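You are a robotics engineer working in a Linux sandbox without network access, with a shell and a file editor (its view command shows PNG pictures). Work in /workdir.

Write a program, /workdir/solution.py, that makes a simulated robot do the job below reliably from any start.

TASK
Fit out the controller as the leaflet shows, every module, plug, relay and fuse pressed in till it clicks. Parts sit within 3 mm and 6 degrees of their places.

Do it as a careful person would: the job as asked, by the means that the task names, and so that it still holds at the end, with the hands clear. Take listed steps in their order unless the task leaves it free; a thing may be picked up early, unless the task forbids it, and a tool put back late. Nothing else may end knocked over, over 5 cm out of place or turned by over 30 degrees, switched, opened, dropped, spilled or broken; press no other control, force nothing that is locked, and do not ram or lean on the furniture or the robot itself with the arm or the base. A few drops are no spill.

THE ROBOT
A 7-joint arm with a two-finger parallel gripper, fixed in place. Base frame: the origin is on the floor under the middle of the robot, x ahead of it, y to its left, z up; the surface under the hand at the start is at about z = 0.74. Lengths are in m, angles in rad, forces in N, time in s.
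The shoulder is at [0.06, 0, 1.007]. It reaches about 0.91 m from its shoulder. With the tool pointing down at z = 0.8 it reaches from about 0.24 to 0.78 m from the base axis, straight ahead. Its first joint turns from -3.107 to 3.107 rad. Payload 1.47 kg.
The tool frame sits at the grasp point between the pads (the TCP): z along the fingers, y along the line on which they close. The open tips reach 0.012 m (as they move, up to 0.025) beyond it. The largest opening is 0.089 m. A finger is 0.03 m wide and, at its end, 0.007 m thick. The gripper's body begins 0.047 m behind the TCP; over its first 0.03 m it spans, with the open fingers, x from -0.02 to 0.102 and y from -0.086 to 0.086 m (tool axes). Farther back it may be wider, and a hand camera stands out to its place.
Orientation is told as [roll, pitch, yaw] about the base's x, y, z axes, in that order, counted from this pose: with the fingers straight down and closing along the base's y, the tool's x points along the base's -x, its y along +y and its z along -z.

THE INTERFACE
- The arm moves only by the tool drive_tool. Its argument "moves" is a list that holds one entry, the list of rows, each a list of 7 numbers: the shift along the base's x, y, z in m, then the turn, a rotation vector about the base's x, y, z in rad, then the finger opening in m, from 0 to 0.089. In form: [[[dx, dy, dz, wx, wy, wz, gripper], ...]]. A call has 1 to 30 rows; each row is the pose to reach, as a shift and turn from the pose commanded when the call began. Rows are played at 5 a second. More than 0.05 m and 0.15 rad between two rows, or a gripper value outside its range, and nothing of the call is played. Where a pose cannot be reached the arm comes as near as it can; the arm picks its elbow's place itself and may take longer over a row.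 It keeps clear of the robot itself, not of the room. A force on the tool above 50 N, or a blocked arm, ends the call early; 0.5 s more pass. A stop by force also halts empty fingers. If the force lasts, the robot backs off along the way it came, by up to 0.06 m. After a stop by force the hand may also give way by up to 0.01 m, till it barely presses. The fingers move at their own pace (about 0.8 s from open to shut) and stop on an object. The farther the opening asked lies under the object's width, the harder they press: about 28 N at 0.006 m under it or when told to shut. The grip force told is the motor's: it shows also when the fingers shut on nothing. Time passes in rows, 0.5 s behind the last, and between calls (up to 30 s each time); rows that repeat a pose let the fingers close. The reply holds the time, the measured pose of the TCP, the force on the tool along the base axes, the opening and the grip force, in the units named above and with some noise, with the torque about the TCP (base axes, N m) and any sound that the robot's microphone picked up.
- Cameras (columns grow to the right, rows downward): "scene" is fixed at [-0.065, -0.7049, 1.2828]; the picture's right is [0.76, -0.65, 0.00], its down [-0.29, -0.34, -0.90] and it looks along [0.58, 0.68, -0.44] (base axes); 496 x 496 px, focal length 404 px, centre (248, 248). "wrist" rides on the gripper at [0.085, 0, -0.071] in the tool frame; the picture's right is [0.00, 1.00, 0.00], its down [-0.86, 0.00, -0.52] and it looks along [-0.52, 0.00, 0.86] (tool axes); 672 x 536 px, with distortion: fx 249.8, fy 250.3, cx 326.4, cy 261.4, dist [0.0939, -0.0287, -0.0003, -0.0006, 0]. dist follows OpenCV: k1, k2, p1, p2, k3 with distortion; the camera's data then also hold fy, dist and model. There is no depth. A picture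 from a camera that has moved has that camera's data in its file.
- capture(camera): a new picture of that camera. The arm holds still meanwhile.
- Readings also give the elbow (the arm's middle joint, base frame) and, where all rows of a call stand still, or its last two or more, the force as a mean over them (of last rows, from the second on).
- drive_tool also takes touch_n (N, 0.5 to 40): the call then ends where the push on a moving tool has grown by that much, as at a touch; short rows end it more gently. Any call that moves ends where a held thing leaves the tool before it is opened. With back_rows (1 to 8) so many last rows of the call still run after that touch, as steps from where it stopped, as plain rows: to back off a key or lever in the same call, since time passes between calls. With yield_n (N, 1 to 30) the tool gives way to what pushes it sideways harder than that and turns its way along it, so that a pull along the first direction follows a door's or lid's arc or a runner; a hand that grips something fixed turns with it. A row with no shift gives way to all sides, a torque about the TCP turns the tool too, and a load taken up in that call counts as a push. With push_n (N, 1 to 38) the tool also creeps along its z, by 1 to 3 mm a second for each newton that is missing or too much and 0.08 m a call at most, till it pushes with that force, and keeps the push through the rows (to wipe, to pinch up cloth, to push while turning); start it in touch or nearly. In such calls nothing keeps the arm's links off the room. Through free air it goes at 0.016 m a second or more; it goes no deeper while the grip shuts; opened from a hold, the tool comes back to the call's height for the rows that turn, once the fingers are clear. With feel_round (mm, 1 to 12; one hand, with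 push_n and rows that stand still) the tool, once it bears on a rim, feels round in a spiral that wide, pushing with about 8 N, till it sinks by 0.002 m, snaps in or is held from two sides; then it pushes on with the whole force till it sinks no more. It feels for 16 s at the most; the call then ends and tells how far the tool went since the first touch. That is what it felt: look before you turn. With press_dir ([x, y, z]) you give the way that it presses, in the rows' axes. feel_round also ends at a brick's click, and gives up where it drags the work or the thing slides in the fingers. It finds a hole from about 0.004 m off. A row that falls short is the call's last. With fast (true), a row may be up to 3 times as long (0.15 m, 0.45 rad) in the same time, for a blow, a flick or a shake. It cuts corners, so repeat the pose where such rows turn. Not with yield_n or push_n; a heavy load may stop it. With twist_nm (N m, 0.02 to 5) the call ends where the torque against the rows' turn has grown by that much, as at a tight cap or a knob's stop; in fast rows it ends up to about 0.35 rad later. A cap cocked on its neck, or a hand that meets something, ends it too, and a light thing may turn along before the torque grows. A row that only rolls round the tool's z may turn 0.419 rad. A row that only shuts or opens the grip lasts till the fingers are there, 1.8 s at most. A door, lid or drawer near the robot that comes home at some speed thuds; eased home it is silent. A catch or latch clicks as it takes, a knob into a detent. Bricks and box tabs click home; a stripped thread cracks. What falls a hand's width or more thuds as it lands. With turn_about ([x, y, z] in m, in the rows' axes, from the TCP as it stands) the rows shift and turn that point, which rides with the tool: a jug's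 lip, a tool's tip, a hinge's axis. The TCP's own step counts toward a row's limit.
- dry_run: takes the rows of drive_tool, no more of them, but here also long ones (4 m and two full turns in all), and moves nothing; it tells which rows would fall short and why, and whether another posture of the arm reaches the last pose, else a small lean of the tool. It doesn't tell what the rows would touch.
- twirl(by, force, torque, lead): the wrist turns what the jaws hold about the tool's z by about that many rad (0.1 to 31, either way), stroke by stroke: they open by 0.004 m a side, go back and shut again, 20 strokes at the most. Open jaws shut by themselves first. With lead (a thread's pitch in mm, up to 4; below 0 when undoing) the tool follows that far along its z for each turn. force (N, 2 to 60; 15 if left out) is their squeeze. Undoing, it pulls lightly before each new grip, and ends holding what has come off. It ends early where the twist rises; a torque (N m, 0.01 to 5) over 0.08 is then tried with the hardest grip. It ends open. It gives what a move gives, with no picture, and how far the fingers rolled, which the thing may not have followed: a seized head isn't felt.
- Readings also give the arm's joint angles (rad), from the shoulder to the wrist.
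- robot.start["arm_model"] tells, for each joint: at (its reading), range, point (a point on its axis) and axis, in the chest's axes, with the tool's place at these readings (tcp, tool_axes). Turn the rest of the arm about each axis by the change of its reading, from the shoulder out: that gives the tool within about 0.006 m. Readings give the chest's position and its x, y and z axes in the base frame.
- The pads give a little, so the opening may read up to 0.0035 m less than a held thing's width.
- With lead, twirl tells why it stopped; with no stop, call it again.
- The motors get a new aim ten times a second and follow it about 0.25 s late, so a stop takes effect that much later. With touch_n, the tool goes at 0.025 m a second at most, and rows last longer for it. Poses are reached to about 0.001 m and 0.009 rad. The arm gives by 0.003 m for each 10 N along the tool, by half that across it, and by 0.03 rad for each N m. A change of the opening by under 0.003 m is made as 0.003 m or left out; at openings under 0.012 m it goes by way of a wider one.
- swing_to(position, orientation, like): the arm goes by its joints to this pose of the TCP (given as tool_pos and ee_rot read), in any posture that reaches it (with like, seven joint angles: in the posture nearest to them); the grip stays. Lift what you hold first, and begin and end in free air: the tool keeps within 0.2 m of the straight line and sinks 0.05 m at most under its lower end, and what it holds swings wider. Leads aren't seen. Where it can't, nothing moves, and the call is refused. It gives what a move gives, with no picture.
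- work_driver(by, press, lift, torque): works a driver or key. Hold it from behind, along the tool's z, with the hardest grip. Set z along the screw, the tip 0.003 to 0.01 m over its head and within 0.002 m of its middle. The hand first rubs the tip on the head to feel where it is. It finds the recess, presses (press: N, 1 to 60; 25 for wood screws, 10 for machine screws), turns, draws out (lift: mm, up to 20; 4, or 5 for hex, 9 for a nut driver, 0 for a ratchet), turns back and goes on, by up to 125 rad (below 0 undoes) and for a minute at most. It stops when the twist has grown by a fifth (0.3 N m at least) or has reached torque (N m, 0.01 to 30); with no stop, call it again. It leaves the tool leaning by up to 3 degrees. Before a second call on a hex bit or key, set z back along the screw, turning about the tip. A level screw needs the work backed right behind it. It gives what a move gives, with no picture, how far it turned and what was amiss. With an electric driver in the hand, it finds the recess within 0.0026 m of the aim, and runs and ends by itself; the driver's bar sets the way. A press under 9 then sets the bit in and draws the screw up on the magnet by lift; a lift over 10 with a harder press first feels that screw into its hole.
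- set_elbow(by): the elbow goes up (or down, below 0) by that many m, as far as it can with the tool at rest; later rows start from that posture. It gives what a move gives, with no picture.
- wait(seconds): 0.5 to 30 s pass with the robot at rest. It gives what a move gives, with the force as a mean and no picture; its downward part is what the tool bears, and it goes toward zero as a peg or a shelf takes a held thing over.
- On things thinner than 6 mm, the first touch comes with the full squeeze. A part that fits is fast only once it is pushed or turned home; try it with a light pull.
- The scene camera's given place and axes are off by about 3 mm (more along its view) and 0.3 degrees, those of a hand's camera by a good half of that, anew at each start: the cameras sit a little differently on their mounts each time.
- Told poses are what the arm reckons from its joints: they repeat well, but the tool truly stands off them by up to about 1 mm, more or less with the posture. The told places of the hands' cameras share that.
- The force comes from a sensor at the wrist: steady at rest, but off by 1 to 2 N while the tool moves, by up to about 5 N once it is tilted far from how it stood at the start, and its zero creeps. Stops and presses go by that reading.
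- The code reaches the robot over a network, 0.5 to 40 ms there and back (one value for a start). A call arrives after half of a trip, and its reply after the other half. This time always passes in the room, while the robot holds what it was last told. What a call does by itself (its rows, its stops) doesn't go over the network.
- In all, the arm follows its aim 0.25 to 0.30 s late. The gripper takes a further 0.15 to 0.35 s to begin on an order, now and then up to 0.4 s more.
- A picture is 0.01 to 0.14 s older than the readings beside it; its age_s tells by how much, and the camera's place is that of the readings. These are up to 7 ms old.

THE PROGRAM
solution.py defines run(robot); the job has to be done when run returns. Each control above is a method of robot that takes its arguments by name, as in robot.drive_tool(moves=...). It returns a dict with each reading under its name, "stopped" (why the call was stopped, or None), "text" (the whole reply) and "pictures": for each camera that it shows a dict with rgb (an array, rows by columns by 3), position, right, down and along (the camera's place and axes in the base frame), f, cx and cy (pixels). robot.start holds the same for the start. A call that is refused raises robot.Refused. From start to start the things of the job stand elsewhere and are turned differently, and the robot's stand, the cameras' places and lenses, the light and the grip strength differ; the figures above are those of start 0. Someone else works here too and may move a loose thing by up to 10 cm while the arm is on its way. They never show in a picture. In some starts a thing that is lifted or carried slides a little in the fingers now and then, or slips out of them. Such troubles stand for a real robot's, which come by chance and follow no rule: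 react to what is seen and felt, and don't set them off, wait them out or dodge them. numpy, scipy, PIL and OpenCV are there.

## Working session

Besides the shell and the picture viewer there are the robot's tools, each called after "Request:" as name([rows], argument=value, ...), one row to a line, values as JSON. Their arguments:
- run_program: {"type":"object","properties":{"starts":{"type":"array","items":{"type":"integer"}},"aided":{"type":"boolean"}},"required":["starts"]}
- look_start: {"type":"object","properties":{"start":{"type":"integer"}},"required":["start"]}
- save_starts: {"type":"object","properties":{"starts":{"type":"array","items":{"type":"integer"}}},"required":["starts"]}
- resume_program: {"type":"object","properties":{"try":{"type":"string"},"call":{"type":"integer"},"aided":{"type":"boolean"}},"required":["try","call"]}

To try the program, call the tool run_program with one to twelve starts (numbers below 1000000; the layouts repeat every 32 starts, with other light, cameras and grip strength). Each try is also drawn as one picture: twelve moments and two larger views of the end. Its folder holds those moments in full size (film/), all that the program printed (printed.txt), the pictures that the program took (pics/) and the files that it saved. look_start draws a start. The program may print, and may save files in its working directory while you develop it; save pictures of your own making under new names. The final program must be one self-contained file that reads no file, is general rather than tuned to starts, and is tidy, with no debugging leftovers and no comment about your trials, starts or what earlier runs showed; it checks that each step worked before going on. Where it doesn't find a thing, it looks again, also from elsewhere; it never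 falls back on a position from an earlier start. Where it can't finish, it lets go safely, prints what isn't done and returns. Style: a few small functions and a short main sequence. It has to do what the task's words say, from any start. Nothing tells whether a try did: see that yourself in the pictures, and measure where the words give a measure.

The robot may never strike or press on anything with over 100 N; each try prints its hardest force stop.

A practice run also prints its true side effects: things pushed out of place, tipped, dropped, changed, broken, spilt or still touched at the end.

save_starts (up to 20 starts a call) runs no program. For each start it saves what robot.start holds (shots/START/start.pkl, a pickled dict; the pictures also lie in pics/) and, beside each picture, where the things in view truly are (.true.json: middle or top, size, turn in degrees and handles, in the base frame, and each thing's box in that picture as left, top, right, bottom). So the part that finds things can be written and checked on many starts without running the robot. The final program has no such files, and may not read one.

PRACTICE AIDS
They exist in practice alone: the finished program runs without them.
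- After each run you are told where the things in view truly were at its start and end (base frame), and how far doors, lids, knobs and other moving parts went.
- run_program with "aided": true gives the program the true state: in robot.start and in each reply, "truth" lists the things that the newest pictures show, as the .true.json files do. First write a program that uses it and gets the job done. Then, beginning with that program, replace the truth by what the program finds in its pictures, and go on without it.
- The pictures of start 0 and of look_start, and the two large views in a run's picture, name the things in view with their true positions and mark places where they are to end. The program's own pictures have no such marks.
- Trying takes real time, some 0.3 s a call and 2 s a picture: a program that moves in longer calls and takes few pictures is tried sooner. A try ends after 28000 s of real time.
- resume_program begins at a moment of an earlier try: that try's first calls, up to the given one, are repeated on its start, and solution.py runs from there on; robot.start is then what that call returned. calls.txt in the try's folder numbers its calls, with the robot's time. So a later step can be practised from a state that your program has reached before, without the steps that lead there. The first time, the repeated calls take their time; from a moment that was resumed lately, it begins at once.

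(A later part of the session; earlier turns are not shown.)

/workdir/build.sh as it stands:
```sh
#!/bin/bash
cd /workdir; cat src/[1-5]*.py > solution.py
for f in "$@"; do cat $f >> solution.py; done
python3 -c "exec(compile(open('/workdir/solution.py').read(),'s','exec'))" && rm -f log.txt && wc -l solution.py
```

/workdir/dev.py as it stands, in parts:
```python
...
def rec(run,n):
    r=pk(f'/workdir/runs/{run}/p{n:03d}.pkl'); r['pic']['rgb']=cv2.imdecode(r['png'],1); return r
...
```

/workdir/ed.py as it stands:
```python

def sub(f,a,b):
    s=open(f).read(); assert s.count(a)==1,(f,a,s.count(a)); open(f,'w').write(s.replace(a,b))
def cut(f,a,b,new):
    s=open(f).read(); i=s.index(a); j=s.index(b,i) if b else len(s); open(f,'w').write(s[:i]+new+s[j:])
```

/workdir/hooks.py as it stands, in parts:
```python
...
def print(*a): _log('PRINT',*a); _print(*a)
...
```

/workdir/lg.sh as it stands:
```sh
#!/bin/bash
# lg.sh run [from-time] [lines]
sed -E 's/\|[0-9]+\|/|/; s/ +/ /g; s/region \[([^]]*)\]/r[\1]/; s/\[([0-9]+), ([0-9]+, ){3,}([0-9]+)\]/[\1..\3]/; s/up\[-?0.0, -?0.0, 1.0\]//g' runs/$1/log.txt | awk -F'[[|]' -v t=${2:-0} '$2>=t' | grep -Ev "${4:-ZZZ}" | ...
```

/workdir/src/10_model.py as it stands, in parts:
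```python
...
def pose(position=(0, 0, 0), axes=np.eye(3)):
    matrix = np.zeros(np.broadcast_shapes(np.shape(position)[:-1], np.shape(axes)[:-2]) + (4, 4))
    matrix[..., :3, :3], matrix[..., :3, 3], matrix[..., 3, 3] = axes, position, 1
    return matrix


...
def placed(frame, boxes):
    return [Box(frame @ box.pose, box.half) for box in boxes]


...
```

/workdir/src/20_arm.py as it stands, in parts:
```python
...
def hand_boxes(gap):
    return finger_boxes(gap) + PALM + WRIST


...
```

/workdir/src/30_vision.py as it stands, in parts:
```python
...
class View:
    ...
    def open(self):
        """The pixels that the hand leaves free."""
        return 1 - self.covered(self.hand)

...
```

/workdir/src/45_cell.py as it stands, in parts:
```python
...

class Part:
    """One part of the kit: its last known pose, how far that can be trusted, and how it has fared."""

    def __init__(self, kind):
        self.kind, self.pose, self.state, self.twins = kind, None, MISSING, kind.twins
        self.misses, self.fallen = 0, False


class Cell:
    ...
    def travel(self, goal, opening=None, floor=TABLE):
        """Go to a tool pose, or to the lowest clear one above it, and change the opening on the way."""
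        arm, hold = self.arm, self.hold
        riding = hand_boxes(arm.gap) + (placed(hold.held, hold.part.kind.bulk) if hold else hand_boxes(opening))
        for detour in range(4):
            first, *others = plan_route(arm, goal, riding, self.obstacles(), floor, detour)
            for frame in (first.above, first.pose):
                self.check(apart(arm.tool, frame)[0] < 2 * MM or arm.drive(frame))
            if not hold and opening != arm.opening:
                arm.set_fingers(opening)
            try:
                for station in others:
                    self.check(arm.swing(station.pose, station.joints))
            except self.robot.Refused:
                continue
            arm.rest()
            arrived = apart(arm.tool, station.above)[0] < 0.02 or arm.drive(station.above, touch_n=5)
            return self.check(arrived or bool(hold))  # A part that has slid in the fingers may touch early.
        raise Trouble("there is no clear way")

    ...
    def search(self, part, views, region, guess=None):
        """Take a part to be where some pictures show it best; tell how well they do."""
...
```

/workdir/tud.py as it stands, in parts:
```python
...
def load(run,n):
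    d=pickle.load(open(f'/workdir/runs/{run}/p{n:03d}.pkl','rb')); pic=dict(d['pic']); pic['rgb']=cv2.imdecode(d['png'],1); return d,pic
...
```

View /workdir/end_046.png

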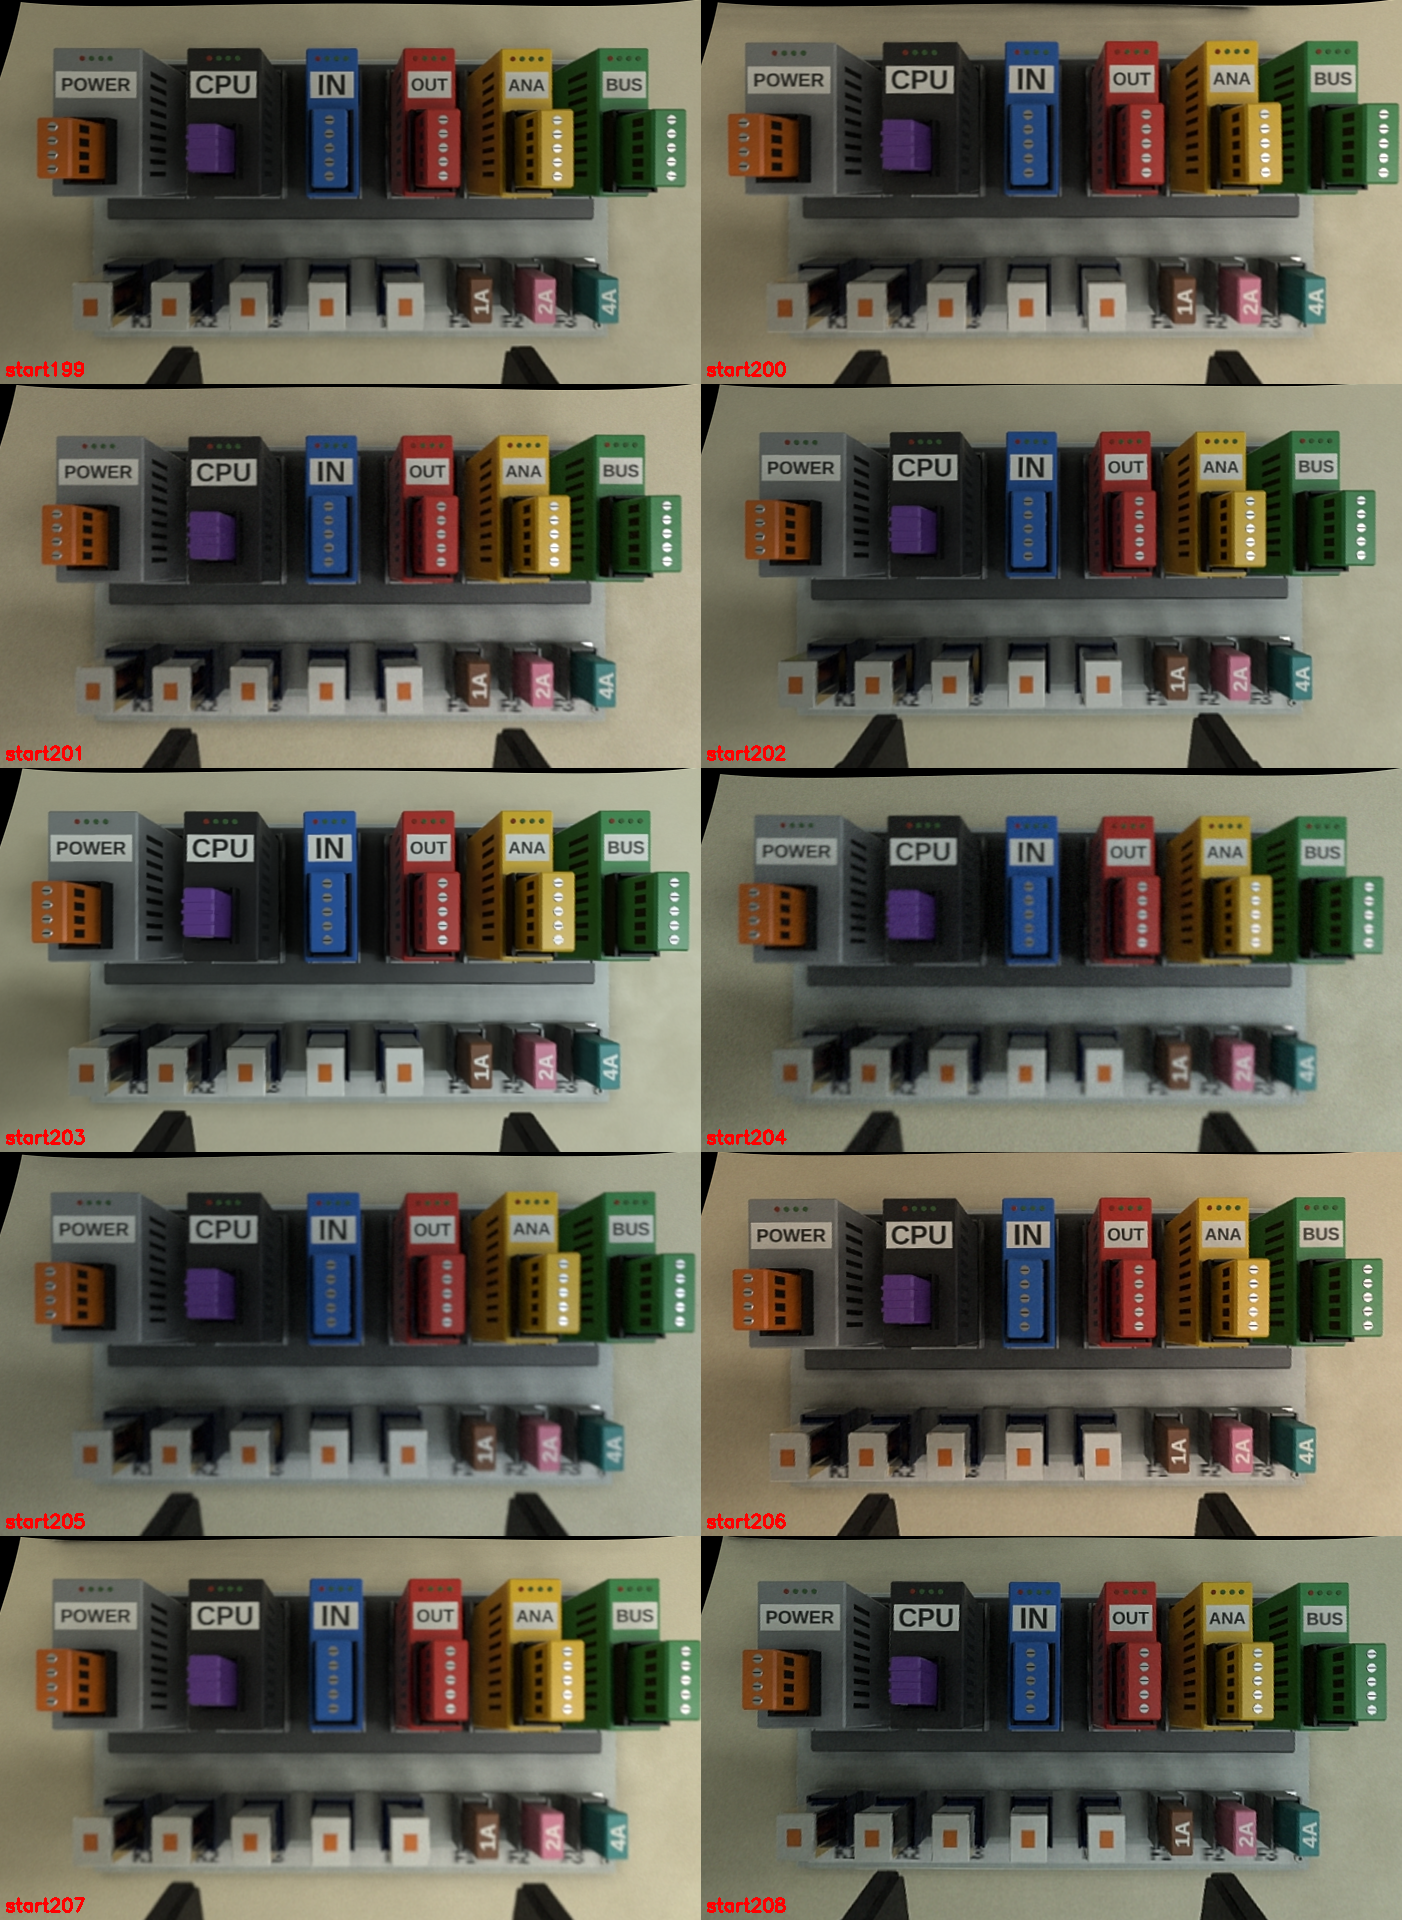

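```bash
cd /workdir && ./lg.sh 046_start208 50 40 "refine (relay|.*plug|.*fuse|memory)|find" | head -24; python3 - <<'E'
from dev import *
import numpy as np
for n in range(18,27):
    r=rec('046_start208',n)
    print(n,np.round(r['tool'][:3,3]*1000),[(t['name'].split()[1][:5],np.round(np.array(t['centre'])*1000).astype(int).tolist(),t['tilt']) for t in r['truth'] if 'module' in t['name'] and t['name'].split()[1] in('power','input','bus')])
E
awk '$2>60 && $2<100' runs/046_start208/calls.txt | tr '\n' ';'
```

```text
[58|p18] leaflet 1.75 [764.3 11.8 739.9] yaw5 
[58|p18] MOVE power module seat from [654.3 419.4 768. ] yaw1  axis 1 lean 10 twist 0.6 tip [ 1.4 0. -7.9]
[81|p19] refine power module [0.52, 0.79] moved [-0.2 -0.3 -0.2] ERR[0.6 0.1 0.3] dyaw-0 tilt0 
[81|p19] refine input module [0.7, 0.75] moved [ 0.1 -0.6 -0.3] ERR[ 0.9 -0.3 0.2] dyaw-1 tilt0 
[87|p20] held (array([-0. , 0.6, -0. ]), [0.17, 0.42], ' ERR[0.6 0.7 0.3] dyaw-0 tilt0')
[87|p20] gripped 0.0485 27.8
[94|p20] drive fell short [-38.7 -11.1 43.3] [-0.1 -0. -0.2] [-1.2 -0.6 -0.1] stopped in row 1: th
[94|p21] slide 1.0 [ 2.3 -0.3 -22.3] [0. 0.2 0. ] ERR[ 0.4 -0.1 0.5] dyaw-0 tilt0
[96|p21] drive fell short [-31.4 -10.1 20.1] [-0.1 -0.4 -0.2] [-0.8 -1.3 1.4] stopped in row 1: th
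[97|p21] drive fell short [-31.6 -10.5 33.8] [-0.1 -0.5 -0.3] [ 0.6 -0.7 0.6] stopped in row 2: th
[100|p22] slide 1.0 [ 2.3 -0.4 -22.1] [0. 0.1 0. ] ERR[ 1. -0.1 0.5] dyaw-0 tilt0
[104|p22] drive fell short [ 0.4 -0.2 7.9] [-0.1 -0.2 -0.2] [ 0.6 0.4 -2.7] stopped in row 5: th
[108|p22] press {'feel_round': 3.4} snaps 1 went [-0.7 -0.2 -7.6] [-0.6 0.4 -0.5]
[119|p22] drive fell short [ 0.2 -0.2 3.3] [ 0. -0.1 0. ] [-0.4 0.4 0.5] stopped in row 23: t
[123|p22] press {'slant': 0.42} snaps 0 went [0. 0. 0.] [0.7 0.6 3.3]
[132|p22] drive fell short [-0. -0.2 3.3] [-0. -0.1 -0.1] [-0.7 0.1 0.5] stopped in row 12: t
[135|p22] press {'slant': 0.42} snaps 0 went [-0.3 -0.2 0. ] [0.6 0.6 3.4]
[136|p22] MOVE processor module seat from [ 651.9 -236.8 768. ] yaw-11  axis 1 lean 0 twist -0.2 tip [-0. 0. -8.]
[142|p23] refine processor module [0.6, 0.87] moved [-0.3 -0.5 0. ] ERR[ 1.1 -0.5 0.5] dyaw0 tilt0 
[142|p23] refine analogue module [0.59, 0.66] moved [-0.7 -0.7 -0.5] ERR[ 0.5 -0.6 -0. ] dyaw-1 tilt0 
[148|p24] held (array([ 0.1, 0.6, -0. ]), [0.41, 0.51], ' ERR[ 1.2 0. -0.5] dyaw0 tilt0')
[148|p24] gripped 0.0401 27.6
[152|p25] slide 1.0 [-0.4 -0. -0.3] [ 0. -0.2 -0. ] ERR[0.4 0.7 0. ] dyaw-0 tilt0
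[156|p25] drive fell short [0.6 0.1 7.9] [ 0. 0.1 -0.1] [-0.5 0. -0.4] stopped in row 5: th
18 [ 676. -206.  924.] [('power', [655, 419, 771], 0), ('input', [700, 317, 771], 0), ('bus', [675, 216, 771], 0)]
19 [652. 420. 853.] [('power', [655, 419, 771], 0), ('input', [700, 317, 771], 0), ('bus', [675, 216, 771], 0)]
20 [651. 419. 782.] [('power', [655, 419, 771], 0), ('input', [700, 317, 771], 0), ('bus', [675, 216, 771], 0)]
21 [604. 105. 856.] [('power', [610, 105, 822], 0), ('input', [702, 301, 771], 0), ('bus', [665, 158, 786], 108)]
22 [642. 116. 832.] [('power', [648, 116, 799], 0), ('input', [702, 301, 771], 0), ('bus', [657, 188, 757], 84)]
23 [ 652. -237.  854.] [('power', [646, 116, 787], 0), ('input', [702, 301, 771], 0), ('bus', [657, 188, 757], 84)]
24 [ 652. -238.  784.] [('power', [646, 116, 787], 0), ('input', [702, 301, 771], 0), ('bus', [657, 188, 757], 84)]
25 [645.  48. 854.] [('power', [646, 116, 787], 0), ('input', [702, 301, 771], 0), ('bus', [657, 188, 757], 84)]
26 [698. 316. 856.] [('power', [646, 116, 787], 0), ('input', [702, 301, 771], 0), ('bus', [657, 188, 757], 84)]
56 77.9 s drive_tool;57 79.7 s swing_to;58 80.7 s wait;59 80.8 s capture;60 82.6 s drive_tool;61 85.3 s drive_tool;62 87.2 s drive_tool;63 87.3 s capture;64 89.0 s drive_tool;65 91.4 s swing_to;66 92.5 s wait;67 93.5 s drive_tool;68 93.5 s capture;69 95.8 s drive_tool;70 96.8 s drive_tool;71 98.0 s drive_tool;72 99.0 s swing_to;
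```

```bash
cd /workdir && cat > tslidestat.py <<'E'
import re,glob,sys,numpy as np
out=[]
for f in sorted(glob.glob('runs/0[2-9]*/log.txt')):
    if int(f[5:8])<24: continue
    name=None;first=False
    for l in open(f):
        m=re.search(r'MOVE (.*?) (seat|to) ',l)
        if m: name=m.group(1);first=True
        m=re.search(r'slide 1.0 \[(.*?)\] \[(.*?)\]',l)
        if m and first:
            first=False
            try: v=np.array([float(x) for x in m.group(1).split()]); a=np.array([float(x) for x in m.group(2).split()])
            except: continue
            out.append((np.linalg.norm(v),name,f[5:-8],v,a))
print(len(out))
big=[o for o in out if o[0]>2.5]
print(len(big))
for key in ('module','plug','key','relay','fuse'):
    print(key,sorted(round(o[0],1) for o in big if key in o[1]))
for o in sorted(big,key=lambda o:-o[0])[:8]: print(o)
E
python3 tslidestat.py | sed 's/np.float64//g'; cat tslip.py | head -30
```

```text
2040
66
module [(2.7), (2.8), (2.9), (3.0), (3.1), (3.3), (3.3), (3.8), (4.0), (4.0), (4.2), (4.3), (5.1), (5.2), (5.3), (5.7), (6.1), (6.1), (6.1), (6.3), (6.5), (6.7), (7.0), (7.1), (7.1), (7.2), (7.4), (14.3), (19.0), (19.5), (19.8), (22.4)]
plug [(2.7), (2.9), (2.9), (3.0), (3.0), (3.1), (3.2), (3.5), (3.6), (3.6), (3.7), (3.8), (3.9), (4.4), (5.6), (6.5)]
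key []
relay [(2.7), (3.0), (3.1), (3.4), (3.7), (4.9), (5.5)]
fuse [(2.7), (2.7), (2.7), (2.8), (3.0), (3.2), (3.3), (3.5), (3.5), (3.6), (3.7)]
((22.420303298572925), 'power module', '046_start208', array([  2.3,  -0.3, -22.3]), array([0. , 0.2, 0. ]))
((19.81136037731887), 'analogue module', '042_start50', array([ -0.3,  -0.6, -19.8]), array([ 0. ,  0.2, -0. ]))
((19.546099355114308), 'input module', '042_start48', array([  1.2,  -0.6, -19.5]), array([ 0. ,  0.3, -0. ]))
((19.001315743916262), 'analogue module', '025_start98', array([  0.1,   0.2, -19. ]), array([-0., -0., -0.]))
((14.339107364128354), 'analogue module', '024_start71', array([  3.1,   0. , -14. ]), array([ 0. , -0.2, -0. ]))
((7.40607858451421), 'power module', '042_start16', array([-0.3, -0. , -7.4]), array([-0. , -0.2,  0. ]))
((7.206247289678588), 'bus module', '032_start164', array([-0.3,  0. , -7.2]), array([-0. , -0.5, -0. ]))
((7.1112586790244094), 'processor module', '027_start106', array([-0.4,  0. , -7.1]), array([-0. , -0.3,  0. ]))
import glob,re,pickle,numpy as np
np.set_printoptions(precision=0,suppress=True,linewidth=200)
rows=[]
for f in sorted(glob.glob('runs/0[123]*/log.txt')):
    L=open(f).read().split('\n'); 
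    for i,l in enumerate(L):
        m=re.search(r'\|p(\d+)\] PRINT (.*?): it slipped',l)
        if not m: continue
        n,name=int(m[1]),m[2]
        try: d=pickle.load(open(f.replace('log.txt',f'p{n+1:03d}.pkl'),'rb'))
        except Exception: continue
        P=[P for k,P,s in d['parts'] if k==name and s=='lost']
        if not P: continue
        nxt=next((x for x in L[i:] if 'MOVE '+name in x),None)
        ctx='swing' if any('swing False' in x for x in L[i-3:i]) else 'drive'
        if nxt is None: rows.append((f[5:17],name,ctx,P[0][:3,3]*1000,None,999)); continue
        q=np.array(re.search(r'from \[(.*?)\]',nxt)[1].split(),float)
        rows.append((f[5:17],name,ctx,P[0][:3,3]*1000,q,np.linalg.norm(q[:2]-P[0][:2,3]*1000)))
print(len(rows))
for r in sorted(rows,key=lambda r:-r[-1])[:25]: print(*r[:-1],round(r[-1]))
print(np.percentile([r[-1] for r in rows],[25,50,75,90]), sum(r[2]=='swing' for r in rows))
```

```bash
cd /workdir && python3 - <<'E'
from ed import *
sub('src/45_cell.py','''        riding = hand_boxes(arm.gap) + (placed(hold.held, hold.part.kind.bulk) if hold else hand_boxes(opening))
''','''        riding = hand_boxes(arm.gap) + (carried_boxes(hold) if hold else hand_boxes(opening))
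''')
sub('src/45_cell.py','''class Part:
''','''def carried_boxes(hold):
    """The room that a held part needs in the tool's frame, also if it slides down in the fingers."""
    kind, sinking = hold.part.kind, pose(-hold.view.tool[2, :3] * hold.part.kind.size[2] / 4)
    return placed(hold.held, kind.bulk) + placed(sinking @ hold.held, [kind.body])


class Part:
''')
sub('src/45_cell.py','''    kind, sinking = hold.part.kind, pose(-hold.view.tool[2, :3] * hold.part.kind.size[2] / 4)
    return placed(hold.held, kind.bulk) + placed(sinking @ hold.held, [kind.body])
''','''    kind, down = hold.part.kind, -hold.view.tool[2, :3]
    return placed(hold.held, kind.bulk) + placed(pose(down * kind.size[2] / 4) @ hold.held, [kind.body])
''')
E
rm -rf runs/046_*/pics; ./build.sh hooks.py
```

```text
1514 solution.py
```

Request:
run_program(starts=[208,209,210,211,212,213,214,215,224,225], aided=true)

```text
start 208: the program ran to its end; ended at 1259 s after 765 calls; force stops 0; side effects: none; picture: runs/047_start208/film.png
truly, at the start (base frame, m): grey power module middle [0.655, 0.419, 0.771], turned -89.0 degrees; orange supply plug middle [0.48, -0.139, 0.753], turned -84.0 degrees; black processor module middle [0.652, -0.237, 0.771], turned -101.0 degrees; purple memory key middle [0.462, 0.295, 0.753], turned -65.0 degrees; blue input module middle [0.7, 0.317, 0.771], turned -103.0 degrees; blue terminal plug middle [0.484, 0.198, 0.753], turned -121.0 degrees; red output module middle [0.726, -0.46, 0.771], turned -117.0 degrees; red terminal plug middle [0.471, -0.335, 0.753], turned -72.0 degrees; yellow analogue module middle [0.693, -0.331, 0.771], turned -82.0 degrees; yellow terminal plug middle [0.459, -0.206, 0.753], turned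 -113.0 degrees; green bus module middle [0.675, 0.216, 0.771], turned -93.0 degrees; green terminal plug middle [0.574, 0.238, 0.753], turned -108.0 degrees; plug-in relay middle [0.47, 0.357, 0.758], turned -85.0 degrees; plug-in relay middle [0.429, -0.274, 0.758], turned -72.0 degrees; plug-in relay middle [0.522, 0.315, 0.758], turned -107.0 degrees; plug-in relay middle [0.523, -0.323, 0.758], turned -75.0 degrees
truly, at the end (base frame, m): grey power module middle [0.646, 0.116, 0.787], turned -90.0 degrees; orange supply plug middle [0.628, 0.116, 0.825], turned -90.0 degrees; black processor module middle [0.646, 0.048, 0.787], turned -90.0 degrees; purple memory key middle [0.628, 0.048, 0.825], turned -90.0 degrees; blue input module middle [0.646, -0.01, 0.787], turned -90.0 degrees; blue terminal plug middle [0.628, -0.01, 0.825], turned -90.0 degrees; red output module middle [0.646, -0.062, 0.787], turned -90.0 degrees; red terminal plug middle [0.628, -0.062, 0.825], turned -90.0 degrees; yellow analogue module middle [0.646, -0.114, 0.787], turned -90.0 degrees; yellow terminal plug middle [0.628, -0.114, 0.825], turned -89.0 degrees; green bus module middle [0.646, -0.166, 0.787], turned -90.0 degrees; green terminal plug middle [0.628, -0.166, 0.825], turned -90.0 degrees; plug-in relay middle [0.539, 0.04, 0.776], turned -90.0 degrees; plug-in relay middle [0.539, -0.006, 0.776], turned -90.0 degrees; plug-in relay middle [0.539, 0.086, 0.776], turned -90.0 degrees; plug-in relay middle [0.539, -0.052, 0.776], turned -90.0 degrees
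1 A fuse: it slipped out of the fingers
1 A fuse: it slipped out of the fingers
All parts are fitted.

start 209: the program ran to its end; ended at 1181 s after 687 calls; force stops 0; side effects: none; picture: runs/047_start209/film.png
truly, at the start (base frame, m): grey power module middle [0.798, 0.398, 0.771], turned -118.0 degrees; orange supply plug middle [0.582, -0.272, 0.753], turned -106.0 degrees; black processor module middle [0.68, -0.282, 0.771], turned -75.0 degrees; purple memory key middle [0.68, 0.415, 0.753], turned -102.0 degrees; blue input module middle [0.654, 0.32, 0.771], turned -108.0 degrees; blue terminal plug middle [0.505, 0.235, 0.753], turned -79.0 degrees; red output module middle [0.66, -0.473, 0.771], turned -95.0 degrees; red terminal plug middle [0.591, -0.369, 0.753], turned -72.0 degrees; yellow analogue module middle [0.681, -0.385, 0.771], turned -71.0 degrees; yellow terminal plug middle [0.478, -0.217, 0.753], turned -61.0 degrees; green bus module middle [0.721, 0.232, 0.771], turned -66.0 degrees; green terminal plug middle [0.629, 0.217, 0.753], turned -92.0 degrees; plug-in relay middle [0.43, 0.361, 0.758], turned -100.0 degrees; plug-in relay middle [0.415, -0.264, 0.758], turned -52.0 degrees; plug-in relay middle [0.521, 0.304, 0.758], turned -115.0 degrees; plug-in relay middle [0.466, -0.344, 0.758], turned -56.0 degrees
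truly, at the end (base frame, m): grey power module middle [0.646, 0.116, 0.787], turned -90.0 degrees; orange supply plug middle [0.628, 0.116, 0.825], turned -90.0 degrees; black processor module middle [0.646, 0.048, 0.787], turned -90.0 degrees; purple memory key middle [0.628, 0.048, 0.825], turned -91.0 degrees; blue input module middle [0.646, -0.01, 0.787], turned -90.0 degrees; blue terminal plug middle [0.628, -0.01, 0.825], turned -90.0 degrees; red output module middle [0.646, -0.062, 0.787], turned -90.0 degrees; red terminal plug middle [0.628, -0.062, 0.825], turned -90.0 degrees; yellow analogue module middle [0.646, -0.114, 0.787], turned -90.0 degrees; yellow terminal plug middle [0.628, -0.114, 0.825], turned -90.0 degrees; green bus module middle [0.646, -0.166, 0.787], turned -90.0 degrees; green terminal plug middle [0.628, -0.166, 0.825], turned -90.0 degrees; plug-in relay middle [0.539, -0.052, 0.776], turned -91.0 degrees; plug-in relay middle [0.539, 0.04, 0.776], turned -90.0 degrees; plug-in relay middle [0.539, 0.086, 0.776], turned -90.0 degrees; plug-in relay middle [0.539, -0.006, 0.776], turned -90.0 degrees
All parts are fitted.

start 210: the program ran to its end; ended at 1307 s after 758 calls; force stops 0; side effects: none; picture: runs/047_start210/film.png
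truly, at the start (base frame, m): grey power module middle [0.8, 0.371, 0.771], turned -54.0 degrees; orange supply plug middle [0.481, -0.191, 0.753], turned -61.0 degrees; black processor module middle [0.656, -0.285, 0.771], turned -102.0 degrees; purple memory key middle [0.694, 0.384, 0.753], turned -60.0 degrees; blue input module middle [0.803, 0.198, 0.771], turned -115.0 degrees; blue terminal plug middle [0.638, 0.29, 0.753], turned -91.0 degrees; red output module middle [0.709, -0.425, 0.771], turned -88.0 degrees; red terminal plug middle [0.545, -0.381, 0.753], turned -120.0 degrees; yellow analogue module middle [0.664, -0.369, 0.771], turned -89.0 degrees; yellow terminal plug middle [0.493, -0.327, 0.753], turned -108.0 degrees; green bus module middle [0.665, 0.23, 0.771], turned -67.0 degrees; green terminal plug middle [0.449, 0.187, 0.753], turned -111.0 degrees; plug-in relay middle [0.376, 0.257, 0.758], turned -110.0 degrees; plug-in relay middle [0.511, -0.28, 0.758], turned -85.0 degrees; plug-in relay middle [0.453, 0.307, 0.758], turned -91.0 degrees; plug-in relay middle [0.369, -0.335, 0.758], turned -102.0 degrees
truly, at the end (base frame, m): grey power module middle [0.646, 0.116, 0.787], turned -90.0 degrees; orange supply plug middle [0.628, 0.116, 0.825], turned -90.0 degrees; black processor module middle [0.646, 0.048, 0.787], turned -90.0 degrees; purple memory key middle [0.628, 0.048, 0.825], turned -89.0 degrees; blue input module middle [0.646, -0.01, 0.787], turned -90.0 degrees; blue terminal plug middle [0.628, -0.01, 0.825], turned -90.0 degrees; red output module middle [0.646, -0.062, 0.787], turned -90.0 degrees; red terminal plug middle [0.628, -0.062, 0.825], turned -90.0 degrees; yellow analogue module middle [0.646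, -0.114, 0.787], turned -90.0 degrees; yellow terminal plug middle [0.628, -0.114, 0.825], turned -90.0 degrees; green bus module middle [0.646, -0.166, 0.787], turned -90.0 degrees; green terminal plug middle [0.628, -0.166, 0.825], turned -90.0 degrees; plug-in relay middle [0.539, 0.086, 0.776], turned -90.0 degrees; plug-in relay middle [0.539, -0.006, 0.776], turned -89.0 degrees; plug-in relay middle [0.539, 0.04, 0.776], turned -90.0 degrees; plug-in relay middle [0.539, -0.052, 0.776], turned -90.0 degrees
relay: it slipped out of the fingers
All parts are fitted.

start 211: the program ran to its end; ended at 1221 s after 709 calls; force stops 0; side effects: none; picture: runs/047_start211/film.png
truly, at the start (base frame, m): grey power module middle [0.766, 0.43, 0.771], turned -88.0 degrees; orange supply plug middle [0.655, -0.235, 0.753], turned -106.0 degrees; black processor module middle [0.761, -0.233, 0.771], turned -60.0 degrees; purple memory key middle [0.514, 0.359, 0.753], turned -132.0 degrees; blue input module middle [0.666, 0.357, 0.771], turned -108.0 degrees; blue terminal plug middle [0.568, 0.186, 0.753], turned -81.0 degrees; red output module middle [0.778, -0.424, 0.771], turned -104.0 degrees; red terminal plug middle [0.634, -0.285, 0.753], turned -131.0 degrees; yellow analogue module middle [0.736, -0.352, 0.771], turned -107.0 degrees; yellow terminal plug middle [0.458, -0.309, 0.753], turned -111.0 degrees; green bus module middle [0.654, 0.263, 0.771], turned -95.0 degrees; green terminal plug middle [0.668, 0.205, 0.753], turned -85.0 degrees; plug-in relay middle [0.474, 0.4, 0.758], turned -91.0 degrees; plug-in relay middle [0.544, -0.227, 0.758], turned -99.0 degrees; plug-in relay middle [0.379, 0.221, 0.758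], turned -118.0 degrees; plug-in relay middle [0.436, -0.223, 0.758], turned -70.0 degrees
truly, at the end (base frame, m): grey power module middle [0.646, 0.116, 0.787], turned -90.0 degrees; orange supply plug middle [0.628, 0.116, 0.825], turned -90.0 degrees; black processor module middle [0.646, 0.048, 0.787], turned -90.0 degrees; purple memory key middle [0.628, 0.048, 0.825], turned -90.0 degrees; blue input module middle [0.646, -0.01, 0.787], turned -90.0 degrees; blue terminal plug middle [0.628, -0.01, 0.825], turned -90.0 degrees; red output module middle [0.646, -0.062, 0.787], turned -90.0 degrees; red terminal plug middle [0.628, -0.062, 0.825], turned -90.0 degrees; yellow analogue module middle [0.646, -0.114, 0.787], turned -90.0 degrees; yellow terminal plug middle [0.628, -0.114, 0.825], turned -90.0 degrees; green bus module middle [0.646, -0.166, 0.787], turned -90.0 degrees; green terminal plug middle [0.628, -0.166, 0.825], turned -90.0 degrees; plug-in relay middle [0.539, -0.052, 0.776], turned -89.0 degrees; plug-in relay middle [0.539, 0.04, 0.776], turned -89.0 degrees; plug-in relay middle [0.539, 0.086, 0.776], turned -90.0 degrees; plug-in relay middle [0.539, -0.006, 0.776], turned -91.0 degrees
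relay: things are not where they were
All parts are fitted.

start 212: the program ran to its end; ended at 1310 s after 759 calls; force stops 0; side effects: none; picture: runs/047_start212/film.png
truly, at the start (base frame, m): grey power module middle [0.781, 0.361, 0.771], turned -118.0 degrees; orange supply plug middle [0.546, -0.314, 0.753], turned -98.0 degrees; black processor module middle [0.708, -0.277, 0.771], turned -70.0 degrees; purple memory key middle [0.521, 0.316, 0.753], turned -122.0 degrees; blue input module middle [0.655, 0.303, 0.771], turned -92.0 degrees; blue terminal plug middle [0.45, 0.196, 0.753], turned -84.0 degrees; red output module middle [0.788, -0.358, 0.771], turned -72.0 degrees; red terminal plug middle [0.559, -0.368, 0.753], turned -102.0 degrees; yellow analogue module middle [0.666, -0.374, 0.771], turned -82.0 degrees; yellow terminal plug middle [0.627, -0.28, 0.753], turned -114.0 degrees; green bus module middle [0.667, 0.218, 0.771], turned -93.0 degrees; green terminal plug middle [0.588, 0.221, 0.753], turned -66.0 degrees; plug-in relay middle [0.622, 0.374, 0.758], turned -65.0 degrees; plug-in relay middle [0.385, -0.252, 0.758], turned -106.0 degrees; plug-in relay middle [0.447, 0.261, 0.758], turned -80.0 degrees; plug-in relay middle [0.434, -0.287, 0.758], turned -71.0 degrees
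truly, at the end (base frame, m): grey power module middle [0.646, 0.116, 0.787], turned -90.0 degrees; orange supply plug middle [0.628, 0.116, 0.825], turned -90.0 degrees; black processor module middle [0.646, 0.048, 0.787], turned -90.0 degrees; purple memory key middle [0.628, 0.048, 0.825], turned -90.0 degrees; blue input module middle [0.646, -0.01, 0.787], turned -90.0 degrees; blue terminal plug middle [0.628, -0.01, 0.825], turned -90.0 degrees; red output module middle [0.645, -0.062, 0.787], turned -89.0 degrees; red terminal plug middle [0.628, -0.062, 0.825], turned -90.0 degrees; yellow analogue module middle [0.646, -0.114, 0.787], turned -90.0 degrees; yellow terminal plug middle [0.628, -0.114, 0.825], turned -90.0 degrees; green bus module middle [0.646, -0.166, 0.787], turned -90.0 degrees; green terminal plug middle [0.628, -0.166, 0.825], turned -90.0 degrees; plug-in relay middle [0.539, -0.052, 0.776], turned -90.0 degrees; plug-in relay middle [0.539, 0.04, 0.776], turned -90.0 degrees; plug-in relay middle [0.539, 0.086, 0.776], turned -89.0 degrees; plug-in relay middle [0.539, -0.006, 0.776], turned -90.0 degrees
processor module: it slipped out of the fingers
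relay: it slipped out of the fingers
All parts are fitted.

start 213: the program ran to its end; ended at 1357 s after 792 calls; force stops 0; side effects: none; picture: runs/047_start213/film.png
truly, at the start (base frame, m): grey power module middle [0.657, 0.451, 0.771], turned -115.0 degrees; orange supply plug middle [0.474, -0.242, 0.753], turned -52.0 degrees; black processor module middle [0.65, -0.254, 0.771], turned -90.0 degrees; purple memory key middle [0.479, 0.417, 0.753], turned -128.0 degrees; blue input module middle [0.741, 0.334, 0.771], turned -72.0 degrees; blue terminal plug middle [0.485, 0.255, 0.753], turned -98.0 degrees; red output module middle [0.675, -0.414, 0.771], turned -85.0 degrees; red terminal plug middle [0.595, -0.407, 0.753], turned -98.0 degrees; yellow analogue module middle [0.701, -0.34, 0.771], turned -69.0 degrees; yellow terminal plug middle [0.436, -0.329, 0.753], turned -97.0 degrees; green bus module middle [0.667, 0.198, 0.771], turned -104.0 degrees; green terminal plug middle [0.633, 0.272, 0.753], turned -73.0 degrees; plug-in relay middle [0.391, 0.378, 0.758], turned -129.0 degrees; plug-in relay middle [0.404, -0.174, 0.758], turned -124.0 degrees; plug-in relay middle [0.431, 0.287, 0.758], turned -111.0 degrees; plug-in relay middle [0.422, -0.27, 0.758], turned -127.0 degrees
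truly, at the end (base frame, m): grey power module middle [0.646, 0.116, 0.787], turned -90.0 degrees; orange supply plug middle [0.628, 0.116, 0.825], turned -90.0 degrees; black processor module middle [0.646, 0.048, 0.787], turned -90.0 degrees; purple memory key middle [0.628, 0.048, 0.825], turned -90.0 degrees; blue input module middle [0.646, -0.01, 0.787], turned -90.0 degrees; blue terminal plug middle [0.628, -0.01, 0.825], turned -90.0 degrees; red output module middle [0.646, -0.062, 0.787], turned -90.0 degrees; red terminal plug middle [0.628, -0.062, 0.825], turned -90.0 degrees; yellow analogue module middle [0.646, -0.114, 0.787], turned -90.0 degrees; yellow terminal plug middle [0.628, -0.114, 0.825], turned -90.0 degrees; green bus module middle [0.646, -0.166, 0.787], turned -90.0 degrees; green terminal plug middle [0.628, -0.166, 0.825], turned -90.0 degrees; plug-in relay middle [0.539, -0.052, 0.776], turned -90.0 degrees; plug-in relay middle [0.539, 0.04, 0.776], turned -90.0 degrees; plug-in relay middle [0.539, 0.086, 0.776], turned -90.0 degrees; plug-in relay middle [0.539, -0.006, 0.776], turned -90.0 degrees
input module: it slipped out of the fingers
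All parts are fitted.

start 214: the program ran to its end; ended at 1338 s after 790 calls; force stops 0; side effects: none; picture: runs/047_start214/film.png
truly, at the start (base frame, m): grey power module middle [0.794, 0.357, 0.771], turned -94.0 degrees; orange supply plug middle [0.574, -0.284, 0.753], turned -106.0 degrees; black processor module middle [0.669, -0.276, 0.771], turned -109.0 degrees; purple memory key middle [0.538, 0.412, 0.753], turned -91.0 degrees; blue input module middle [0.781, 0.212, 0.771], turned -91.0 degrees; blue terminal plug middle [0.61, 0.289, 0.753], turned -112.0 degrees; red output module middle [0.684, -0.453, 0.771], turned -75.0 degrees; red terminal plug middle [0.514, -0.334, 0.753], turned -124.0 degrees; yellow analogue module middle [0.671, -0.378, 0.771], turned -56.0 degrees; yellow terminal plug middle [0.475, -0.27, 0.753], turned -68.0 degrees; green bus module middle [0.711, 0.27, 0.771], turned -72.0 degrees; green terminal plug middle [0.614, 0.229, 0.753], turned -78.0 degrees; plug-in relay middle [0.408, 0.294, 0.758], turned -104.0 degrees; plug-in relay middle [0.391, -0.261, 0.758], turned -86.0 degrees; plug-in relay middle [0.506, 0.286, 0.758], turned -122.0 degrees; plug-in relay middle [0.492, -0.225, 0.758], turned -117.0 degrees
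truly, at the end (base frame, m): grey power module middle [0.646, 0.116, 0.787], turned -90.0 degrees; orange supply plug middle [0.628, 0.116, 0.825], turned -90.0 degrees; black processor module middle [0.646, 0.048, 0.787], turned -90.0 degrees; purple memory key middle [0.628, 0.048, 0.825], turned -90.0 degrees; blue input module middle [0.646, -0.01, 0.787], turned -90.0 degrees; blue terminal plug middle [0.628, -0.01, 0.825], turned -90.0 degrees; red output module middle [0.646, -0.062, 0.787], turned -90.0 degrees; red terminal plug middle [0.628, -0.062, 0.825], turned -91.0 degrees; yellow analogue module middle [0.646, -0.114, 0.787], turned -90.0 degrees; yellow terminal plug middle [0.628, -0.114, 0.825], turned -90.0 degrees; green bus module middle [0.646, -0.166, 0.787], turned -90.0 degrees; green terminal plug middle [0.628, -0.166, 0.825], turned -90.0 degrees; plug-in relay middle [0.539, -0.052, 0.776], turned -90.0 degrees; plug-in relay middle [0.539, -0.006, 0.776], turned -90.0 degrees; plug-in relay middle [0.539, 0.086, 0.776], turned -90.0 degrees; plug-in relay middle [0.539, 0.04, 0.776], turned -90.0 degrees
processor module: it slipped out of the fingers
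analogue module: it slipped out of the fingers
All parts are fitted.

start 215: the program ran to its end; ended at 1150 s after 729 calls; force stops 0; side effects: none; picture: runs/047_start215/film.png
truly, at the start (base frame, m): grey power module middle [0.67, 0.394, 0.771], turned -56.0 degrees; orange supply plug middle [0.501, -0.278, 0.753], turned -77.0 degrees; black processor module middle [0.69, -0.257, 0.771], turned -90.0 degrees; purple memory key middle [0.542, 0.387, 0.753], turned -74.0 degrees; blue input module middle [0.706, 0.295, 0.771], turned -81.0 degrees; blue terminal plug middle [0.584, 0.285, 0.753], turned -97.0 degrees; red output module middle [0.686, -0.426, 0.771], turned -72.0 degrees; red terminal plug middle [0.558, -0.367, 0.753], turned -122.0 degrees; yellow analogue module middle [0.67, -0.321, 0.771], turned -109.0 degrees; yellow terminal plug middle [0.492, -0.228, 0.753], turned -108.0 degrees; green bus module middle [0.66, 0.214, 0.771], turned -77.0 degrees; green terminal plug middle [0.518, 0.227, 0.753], turned -65.0 degrees; plug-in relay middle [0.417, 0.276, 0.758], turned -73.0 degrees; plug-in relay middle [0.448, -0.304, 0.758], turned -107.0 degrees; plug-in relay middle [0.5, 0.302, 0.758], turned -117.0 degrees; plug-in relay middle [0.446, -0.373, 0.758], turned -87.0 degrees
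truly, at the end (base frame, m): grey power module middle [0.646, 0.116, 0.787], turned -90.0 degrees; orange supply plug middle [0.628, 0.116, 0.825], turned -90.0 degrees; black processor module middle [0.646, 0.048, 0.787], turned -90.0 degrees; purple memory key middle [0.628, 0.048, 0.825], turned -90.0 degrees; blue input module middle [0.646, -0.01, 0.787], turned -90.0 degrees; blue terminal plug middle [0.628, -0.01, 0.825], turned -90.0 degrees; red output module middle [0.646, -0.062, 0.787], turned -90.0 degrees; red terminal plug middle [0.628, -0.062, 0.825], turned -90.0 degrees; yellow analogue module middle [0.646, -0.114, 0.787], turned -90.0 degrees; yellow terminal plug middle [0.628, -0.114, 0.825], turned -90.0 degrees; green bus module middle [0.646, -0.166, 0.787], turned -90.0 degrees; green terminal plug middle [0.628, -0.166, 0.825], turned -90.0 degrees; plug-in relay middle [0.539, 0.04, 0.776], turned -90.0 degrees; plug-in relay middle [0.539, -0.006, 0.776], turned -90.0 degrees; plug-in relay middle [0.539, 0.086, 0.776], turned -90.0 degrees; plug-in relay middle [0.539, -0.052, 0.776], turned -90.0 degrees
supply plug: the fingers did not shut on it squarely
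All parts are fitted.

start 224: the program ran to its end; ended at 1279 s after 782 calls; force stops 2, the hardest at 50 N; side effects: none; picture: runs/047_start224/film.png
truly, at the start (base frame, m): grey power module middle [0.785, 0.338, 0.771], turned -91.0 degrees; orange supply plug middle [0.478, -0.186, 0.753], turned -91.0 degrees; black processor module middle [0.699, -0.285, 0.771], turned -90.0 degrees; purple memory key middle [0.706, 0.266, 0.753], turned -99.0 degrees; blue input module middle [0.672, 0.306, 0.771], turned -92.0 degrees; blue terminal plug middle [0.696, 0.222, 0.753], turned -125.0 degrees; red output module middle [0.798, -0.362, 0.771], turned -91.0 degrees; red terminal plug middle [0.507, -0.367, 0.753], turned -101.0 degrees; yellow analogue module middle [0.686, -0.377, 0.771], turned -116.0 degrees; yellow terminal plug middle [0.601, -0.318, 0.753], turned -91.0 degrees; green bus module middle [0.794, 0.173, 0.771], turned -78.0 degrees; green terminal plug middle [0.636, 0.207, 0.753], turned -81.0 degrees; plug-in relay middle [0.439, 0.342, 0.758], turned -84.0 degrees; plug-in relay middle [0.382, -0.245, 0.758], turned -47.0 degrees; plug-in relay middle [0.426, 0.237, 0.758], turned -98.0 degrees; plug-in relay middle [0.399, -0.338, 0.758], turned -70.0 degrees
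truly, at the end (base frame, m): grey power module middle [0.646, 0.116, 0.788], turned -90.0 degrees; orange supply plug middle [0.628, 0.116, 0.825], turned -90.0 degrees; black processor module middle [0.646, 0.048, 0.787], turned -90.0 degrees; purple memory key middle [0.628, 0.048, 0.825], turned -90.0 degrees; blue input module middle [0.646, -0.01, 0.787], turned -90.0 degrees; blue terminal plug middle [0.628, -0.01, 0.825], turned -91.0 degrees; red output module middle [0.646, -0.062, 0.787], turned -90.0 degrees; red terminal plug middle [0.628, -0.062, 0.825], turned -90.0 degrees; yellow analogue module middle [0.646, -0.114, 0.787], turned -90.0 degrees; yellow terminal plug middle [0.628, -0.114, 0.825], turned -90.0 degrees; green bus module middle [0.646, -0.166, 0.787], turned -90.0 degrees; green terminal plug middle [0.628, -0.166, 0.825], turned -90.0 degrees; plug-in relay middle [0.539, 0.04, 0.776], turned -90.0 degrees; plug-in relay middle [0.539, -0.006, 0.776], turned -90.0 degrees; plug-in relay middle [0.539, 0.086, 0.776], turned -90.0 degrees; plug-in relay middle [0.539, -0.052, 0.776], turned -90.0 degrees
processor module: it slipped out of the fingers
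blue plug: it slipped out of the fingers
All parts are fitted.

start 225: the program ran to its end; ended at 1185 s after 717 calls; force stops 0; side effects: none; picture: runs/047_start225/film.png
truly, at the start (base frame, m): grey power module middle [0.786, 0.333, 0.771], turned -66.0 degrees; orange supply plug middle [0.516, -0.227, 0.753], turned -77.0 degrees; black processor module middle [0.727, -0.252, 0.771], turned -115.0 degrees; purple memory key middle [0.473, 0.427, 0.753], turned -109.0 degrees; blue input module middle [0.659, 0.352, 0.771], turned -80.0 degrees; blue terminal plug middle [0.565, 0.309, 0.753], turned -84.0 degrees; red output module middle [0.788, -0.349, 0.771], turned -75.0 degrees; red terminal plug middle [0.463, -0.27, 0.753], turned -102.0 degrees; yellow analogue module middle [0.678, -0.379, 0.771], turned -107.0 degrees; yellow terminal plug middle [0.589, -0.335, 0.753], turned -114.0 degrees; green bus module middle [0.66, 0.215, 0.771], turned -76.0 degrees; green terminal plug middle [0.574, 0.232, 0.753], turned -59.0 degrees; plug-in relay middle [0.413, 0.32, 0.758], turned -84.0 degrees; plug-in relay middle [0.394, -0.168, 0.758], turned -114.0 degrees; plug-in relay middle [0.405, 0.258, 0.758], turned -86.0 degrees; plug-in relay middle [0.366, -0.239, 0.758], turned -54.0 degrees
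truly, at the end (base frame, m): grey power module middle [0.646, 0.116, 0.787], turned -90.0 degrees; orange supply plug middle [0.628, 0.116, 0.825], turned -90.0 degrees; black processor module middle [0.646, 0.048, 0.787], turned -90.0 degrees; purple memory key middle [0.628, 0.048, 0.825], turned -90.0 degrees; blue input module middle [0.646, -0.01, 0.787], turned -90.0 degrees; blue terminal plug middle [0.628, -0.01, 0.825], turned -90.0 degrees; red output module middle [0.646, -0.062, 0.787], turned -90.0 degrees; red terminal plug middle [0.628, -0.062, 0.825], turned -90.0 degrees; yellow analogue module middle [0.646, -0.114, 0.787], turned -90.0 degrees; yellow terminal plug middle [0.628, -0.114, 0.825], turned -90.0 degrees; green bus module middle [0.646, -0.166, 0.787], turned -90.0 degrees; green terminal plug middle [0.628, -0.166, 0.825], turned -90.0 degrees; plug-in relay middle [0.539, 0.086, 0.776], turned -90.0 degrees; plug-in relay middle [0.539, 0.04, 0.776], turned -90.0 degrees; plug-in relay middle [0.539, -0.052, 0.776], turned -90.0 degrees; plug-in relay middle [0.539, -0.006, 0.776], turned -90.0 degrees
relay: the fingers did not shut on it squarely
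All parts are fitted.
```

```bash
cd /workdir; grep -H "UNSEATED\|REFUSED\|CHECK.*\['" runs/047_*/log.txt | cut -c1-120; echo ---; grep -B3 -A3 "passed its limit" runs/047_start224/log.txt | sed -E 's/\|[0-9]+\|/|/; s/ +/ /g' | cut -c1-150; cat > tknock.py <<'E'
# loose parts that moved or tipped between pictures although the hand did not hold them
import sys,glob,pickle,numpy as np
for d in sorted(glob.glob(f'runs/{sys.argv[1]}_*')):
    last={}; ev=[]
    for f in sorted(glob.glob(d+'/p*.pkl')):
        r=pickle.load(open(f,'rb')); held=[k for k,P,s in r['parts'] if s in('held','lost')]
        for t in r['truth'] or []:
            if 'relay' in t['name']: continue
            c=np.array(t['centre']); n=t['name']
            if n in last and np.linalg.norm(c-last[n])>0.004 and c[2]<0.775 and last[n][2]<0.775:
                ev.append((f[-7:-4],n.split()[0]+' '+n.split()[-1],int(np.linalg.norm(c-last[n])*1000),t['tilt'],[h for h in held]))
            last[n]=c
    print(d[5:],ev)
E
python3 tknock.py 047 | cut -c1-400; python3 tknock.py 046 | cut -c1-400;  python3 tknock.py 044 | cut -c1-400
```

```text
---
[1142|p99] gripped 0.014 27.6
[1146|p100] slide 1.0 [-0.2 0. -0.2] [ 0. -0.2 0. ] 
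[1150|p100] drive fell short [-0.7 0.6 8.5] [ 0.1 0.3 -0.2] [-0.8 -0.6 0.3] stopped in row 4: th
[1152|p100] reply ['stopped in row 8: the force on the tool passed its limit at 50 N (the readings are from after the stop); the c']
[1152|p100] press {'feel_round': 3.0} snaps 0 went [-0.3 -0.2 -2.2] [-0.7 0.8 1.4]
[1155|p101] slide 1.0 [ 0.1 -0. 0.5] [-0. 0.4 -0. ] 
[1158|p101] drive fell short [ 0.3 -0.2 8.6] [ 0. 0.1 -0.1] [-0.6 0.2 0.1] stopped in row 4: th
--
[1224|p106] gripped 0.014 27.3
[1228|p107] slide 1.0 [-0.4 0. -0.4] [ 0. -0.2 0. ] 
[1232|p107] drive fell short [-0.4 -0.3 6. ] [-0.1 -0. -0.1] [-0.8 0. 0.5] stopped in row 6: th
[1233|p107] reply ['stopped in row 6: the force on the tool passed its limit at 50 N (the readings are from after the stop); the c']
[1233|p107] press {'feel_round': 3.0} snaps 0 went [-2.2 1. -1.8] [-1.2 0.9 1.9]
[1236|p108] slide 1.0 [-0.3 0. 0.2] [ 0. -0.1 0. ] 
[1240|p108] drive fell short [0. 0.1 6.3] [ 0.1 -0.2 0.2] [-0.4 0.1 0.1] stopped in row 5: th
047_start208 []
047_start209 []
047_start210 []
047_start211 []
047_start212 [('024', 'black module', 6, 0, ['processor module'])]
047_start213 [('028', 'blue module', 77, 90, ['input module'])]
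047_start214 [('047', 'yellow module', 4, 0, ['output module']), ('050', 'yellow module', 131, 0, ['analogue module'])]
047_start215 [('042', 'orange plug', 68, 0, ['supply plug'])]
047_start224 [('024', 'black module', 169, 90, ['processor module']), ('062', 'blue plug', 6, 0, ['blue plug'])]
047_start225 []
046_start199 []
046_start200 []
046_start201 []
046_start202 []
046_start203 [('054', 'yellow plug', 76, 0, ['yellow plug'])]
046_start204 [('024', 'black module', 135, 90, ['processor module'])]
046_start205 []
046_start206 []
046_start207 []
046_start208 [('021', 'blue module', 16, 0, ['power module']), ('081', 'yellow plug', 53, 0, ['yellow plug'])]
044_start197 []
044_start198 [('022', 'black module', 58, 0, [])]
044_start80 []
044_start81 [('022', 'black module', 31, 0, [])]
044_start82 [('022', 'black module', 61, 0, [])]
044_start83 []
044_start84 []
044_start85 []
044_start86 [('059', 'black module', 69, 0, [])]
044_start87 [('044', 'purple key', 60, 0, ['memory key'])]
```

```bash
cd /workdir && rm -rf runs/047_*/pics && ./build.sh && cp solution.py old/final2.py && mkdir -p old/v8 && cp src/*.py old/v8/ && grep -n -i "truth\|open(\|pickle\|debug\|start [0-9]\|trial\b" solution.py; python3 -m pyflakes solution.py 2>&1 | head; awk 'length>130' solution.py | wc -l; grep -n "#" solution.py | cut -c1-150
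```

```text
1440 solution.py
470:    def open(self):
python3.13: No module named pyflakes
1
27:# ---------------------------------------------------------------- geometry
28:# A pose is a 4 x 4 matrix. Most of these functions also take stacks of poses.
155:# ---------------------------------------------------------------- the kit and the leaflet's steps
156:# A part's frame is at its middle, x towards the board's rear and z up. The board's frame is on the
157:# table under the middle of the module row. Measures are given in mm; a seat is where a foot goes.
234:# ---------------------------------------------------------------- the hand and the arm
390:# ---------------------------------------------------------------- pictures
551:# ---------------------------------------------------------------- fitting poses to pictures
878:# ---------------------------------------------------------------- planning
1058:# ---------------------------------------------------------------- what is known of the table
1133:            return self.check(arrived or bool(hold))  # A part that has slid in the fingers may touch early.
1249:# ---------------------------------------------------------------- the job
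1384:        if part.fallen and part.kind in PLUGS + FUSES:  # These look much the same upside down.
```

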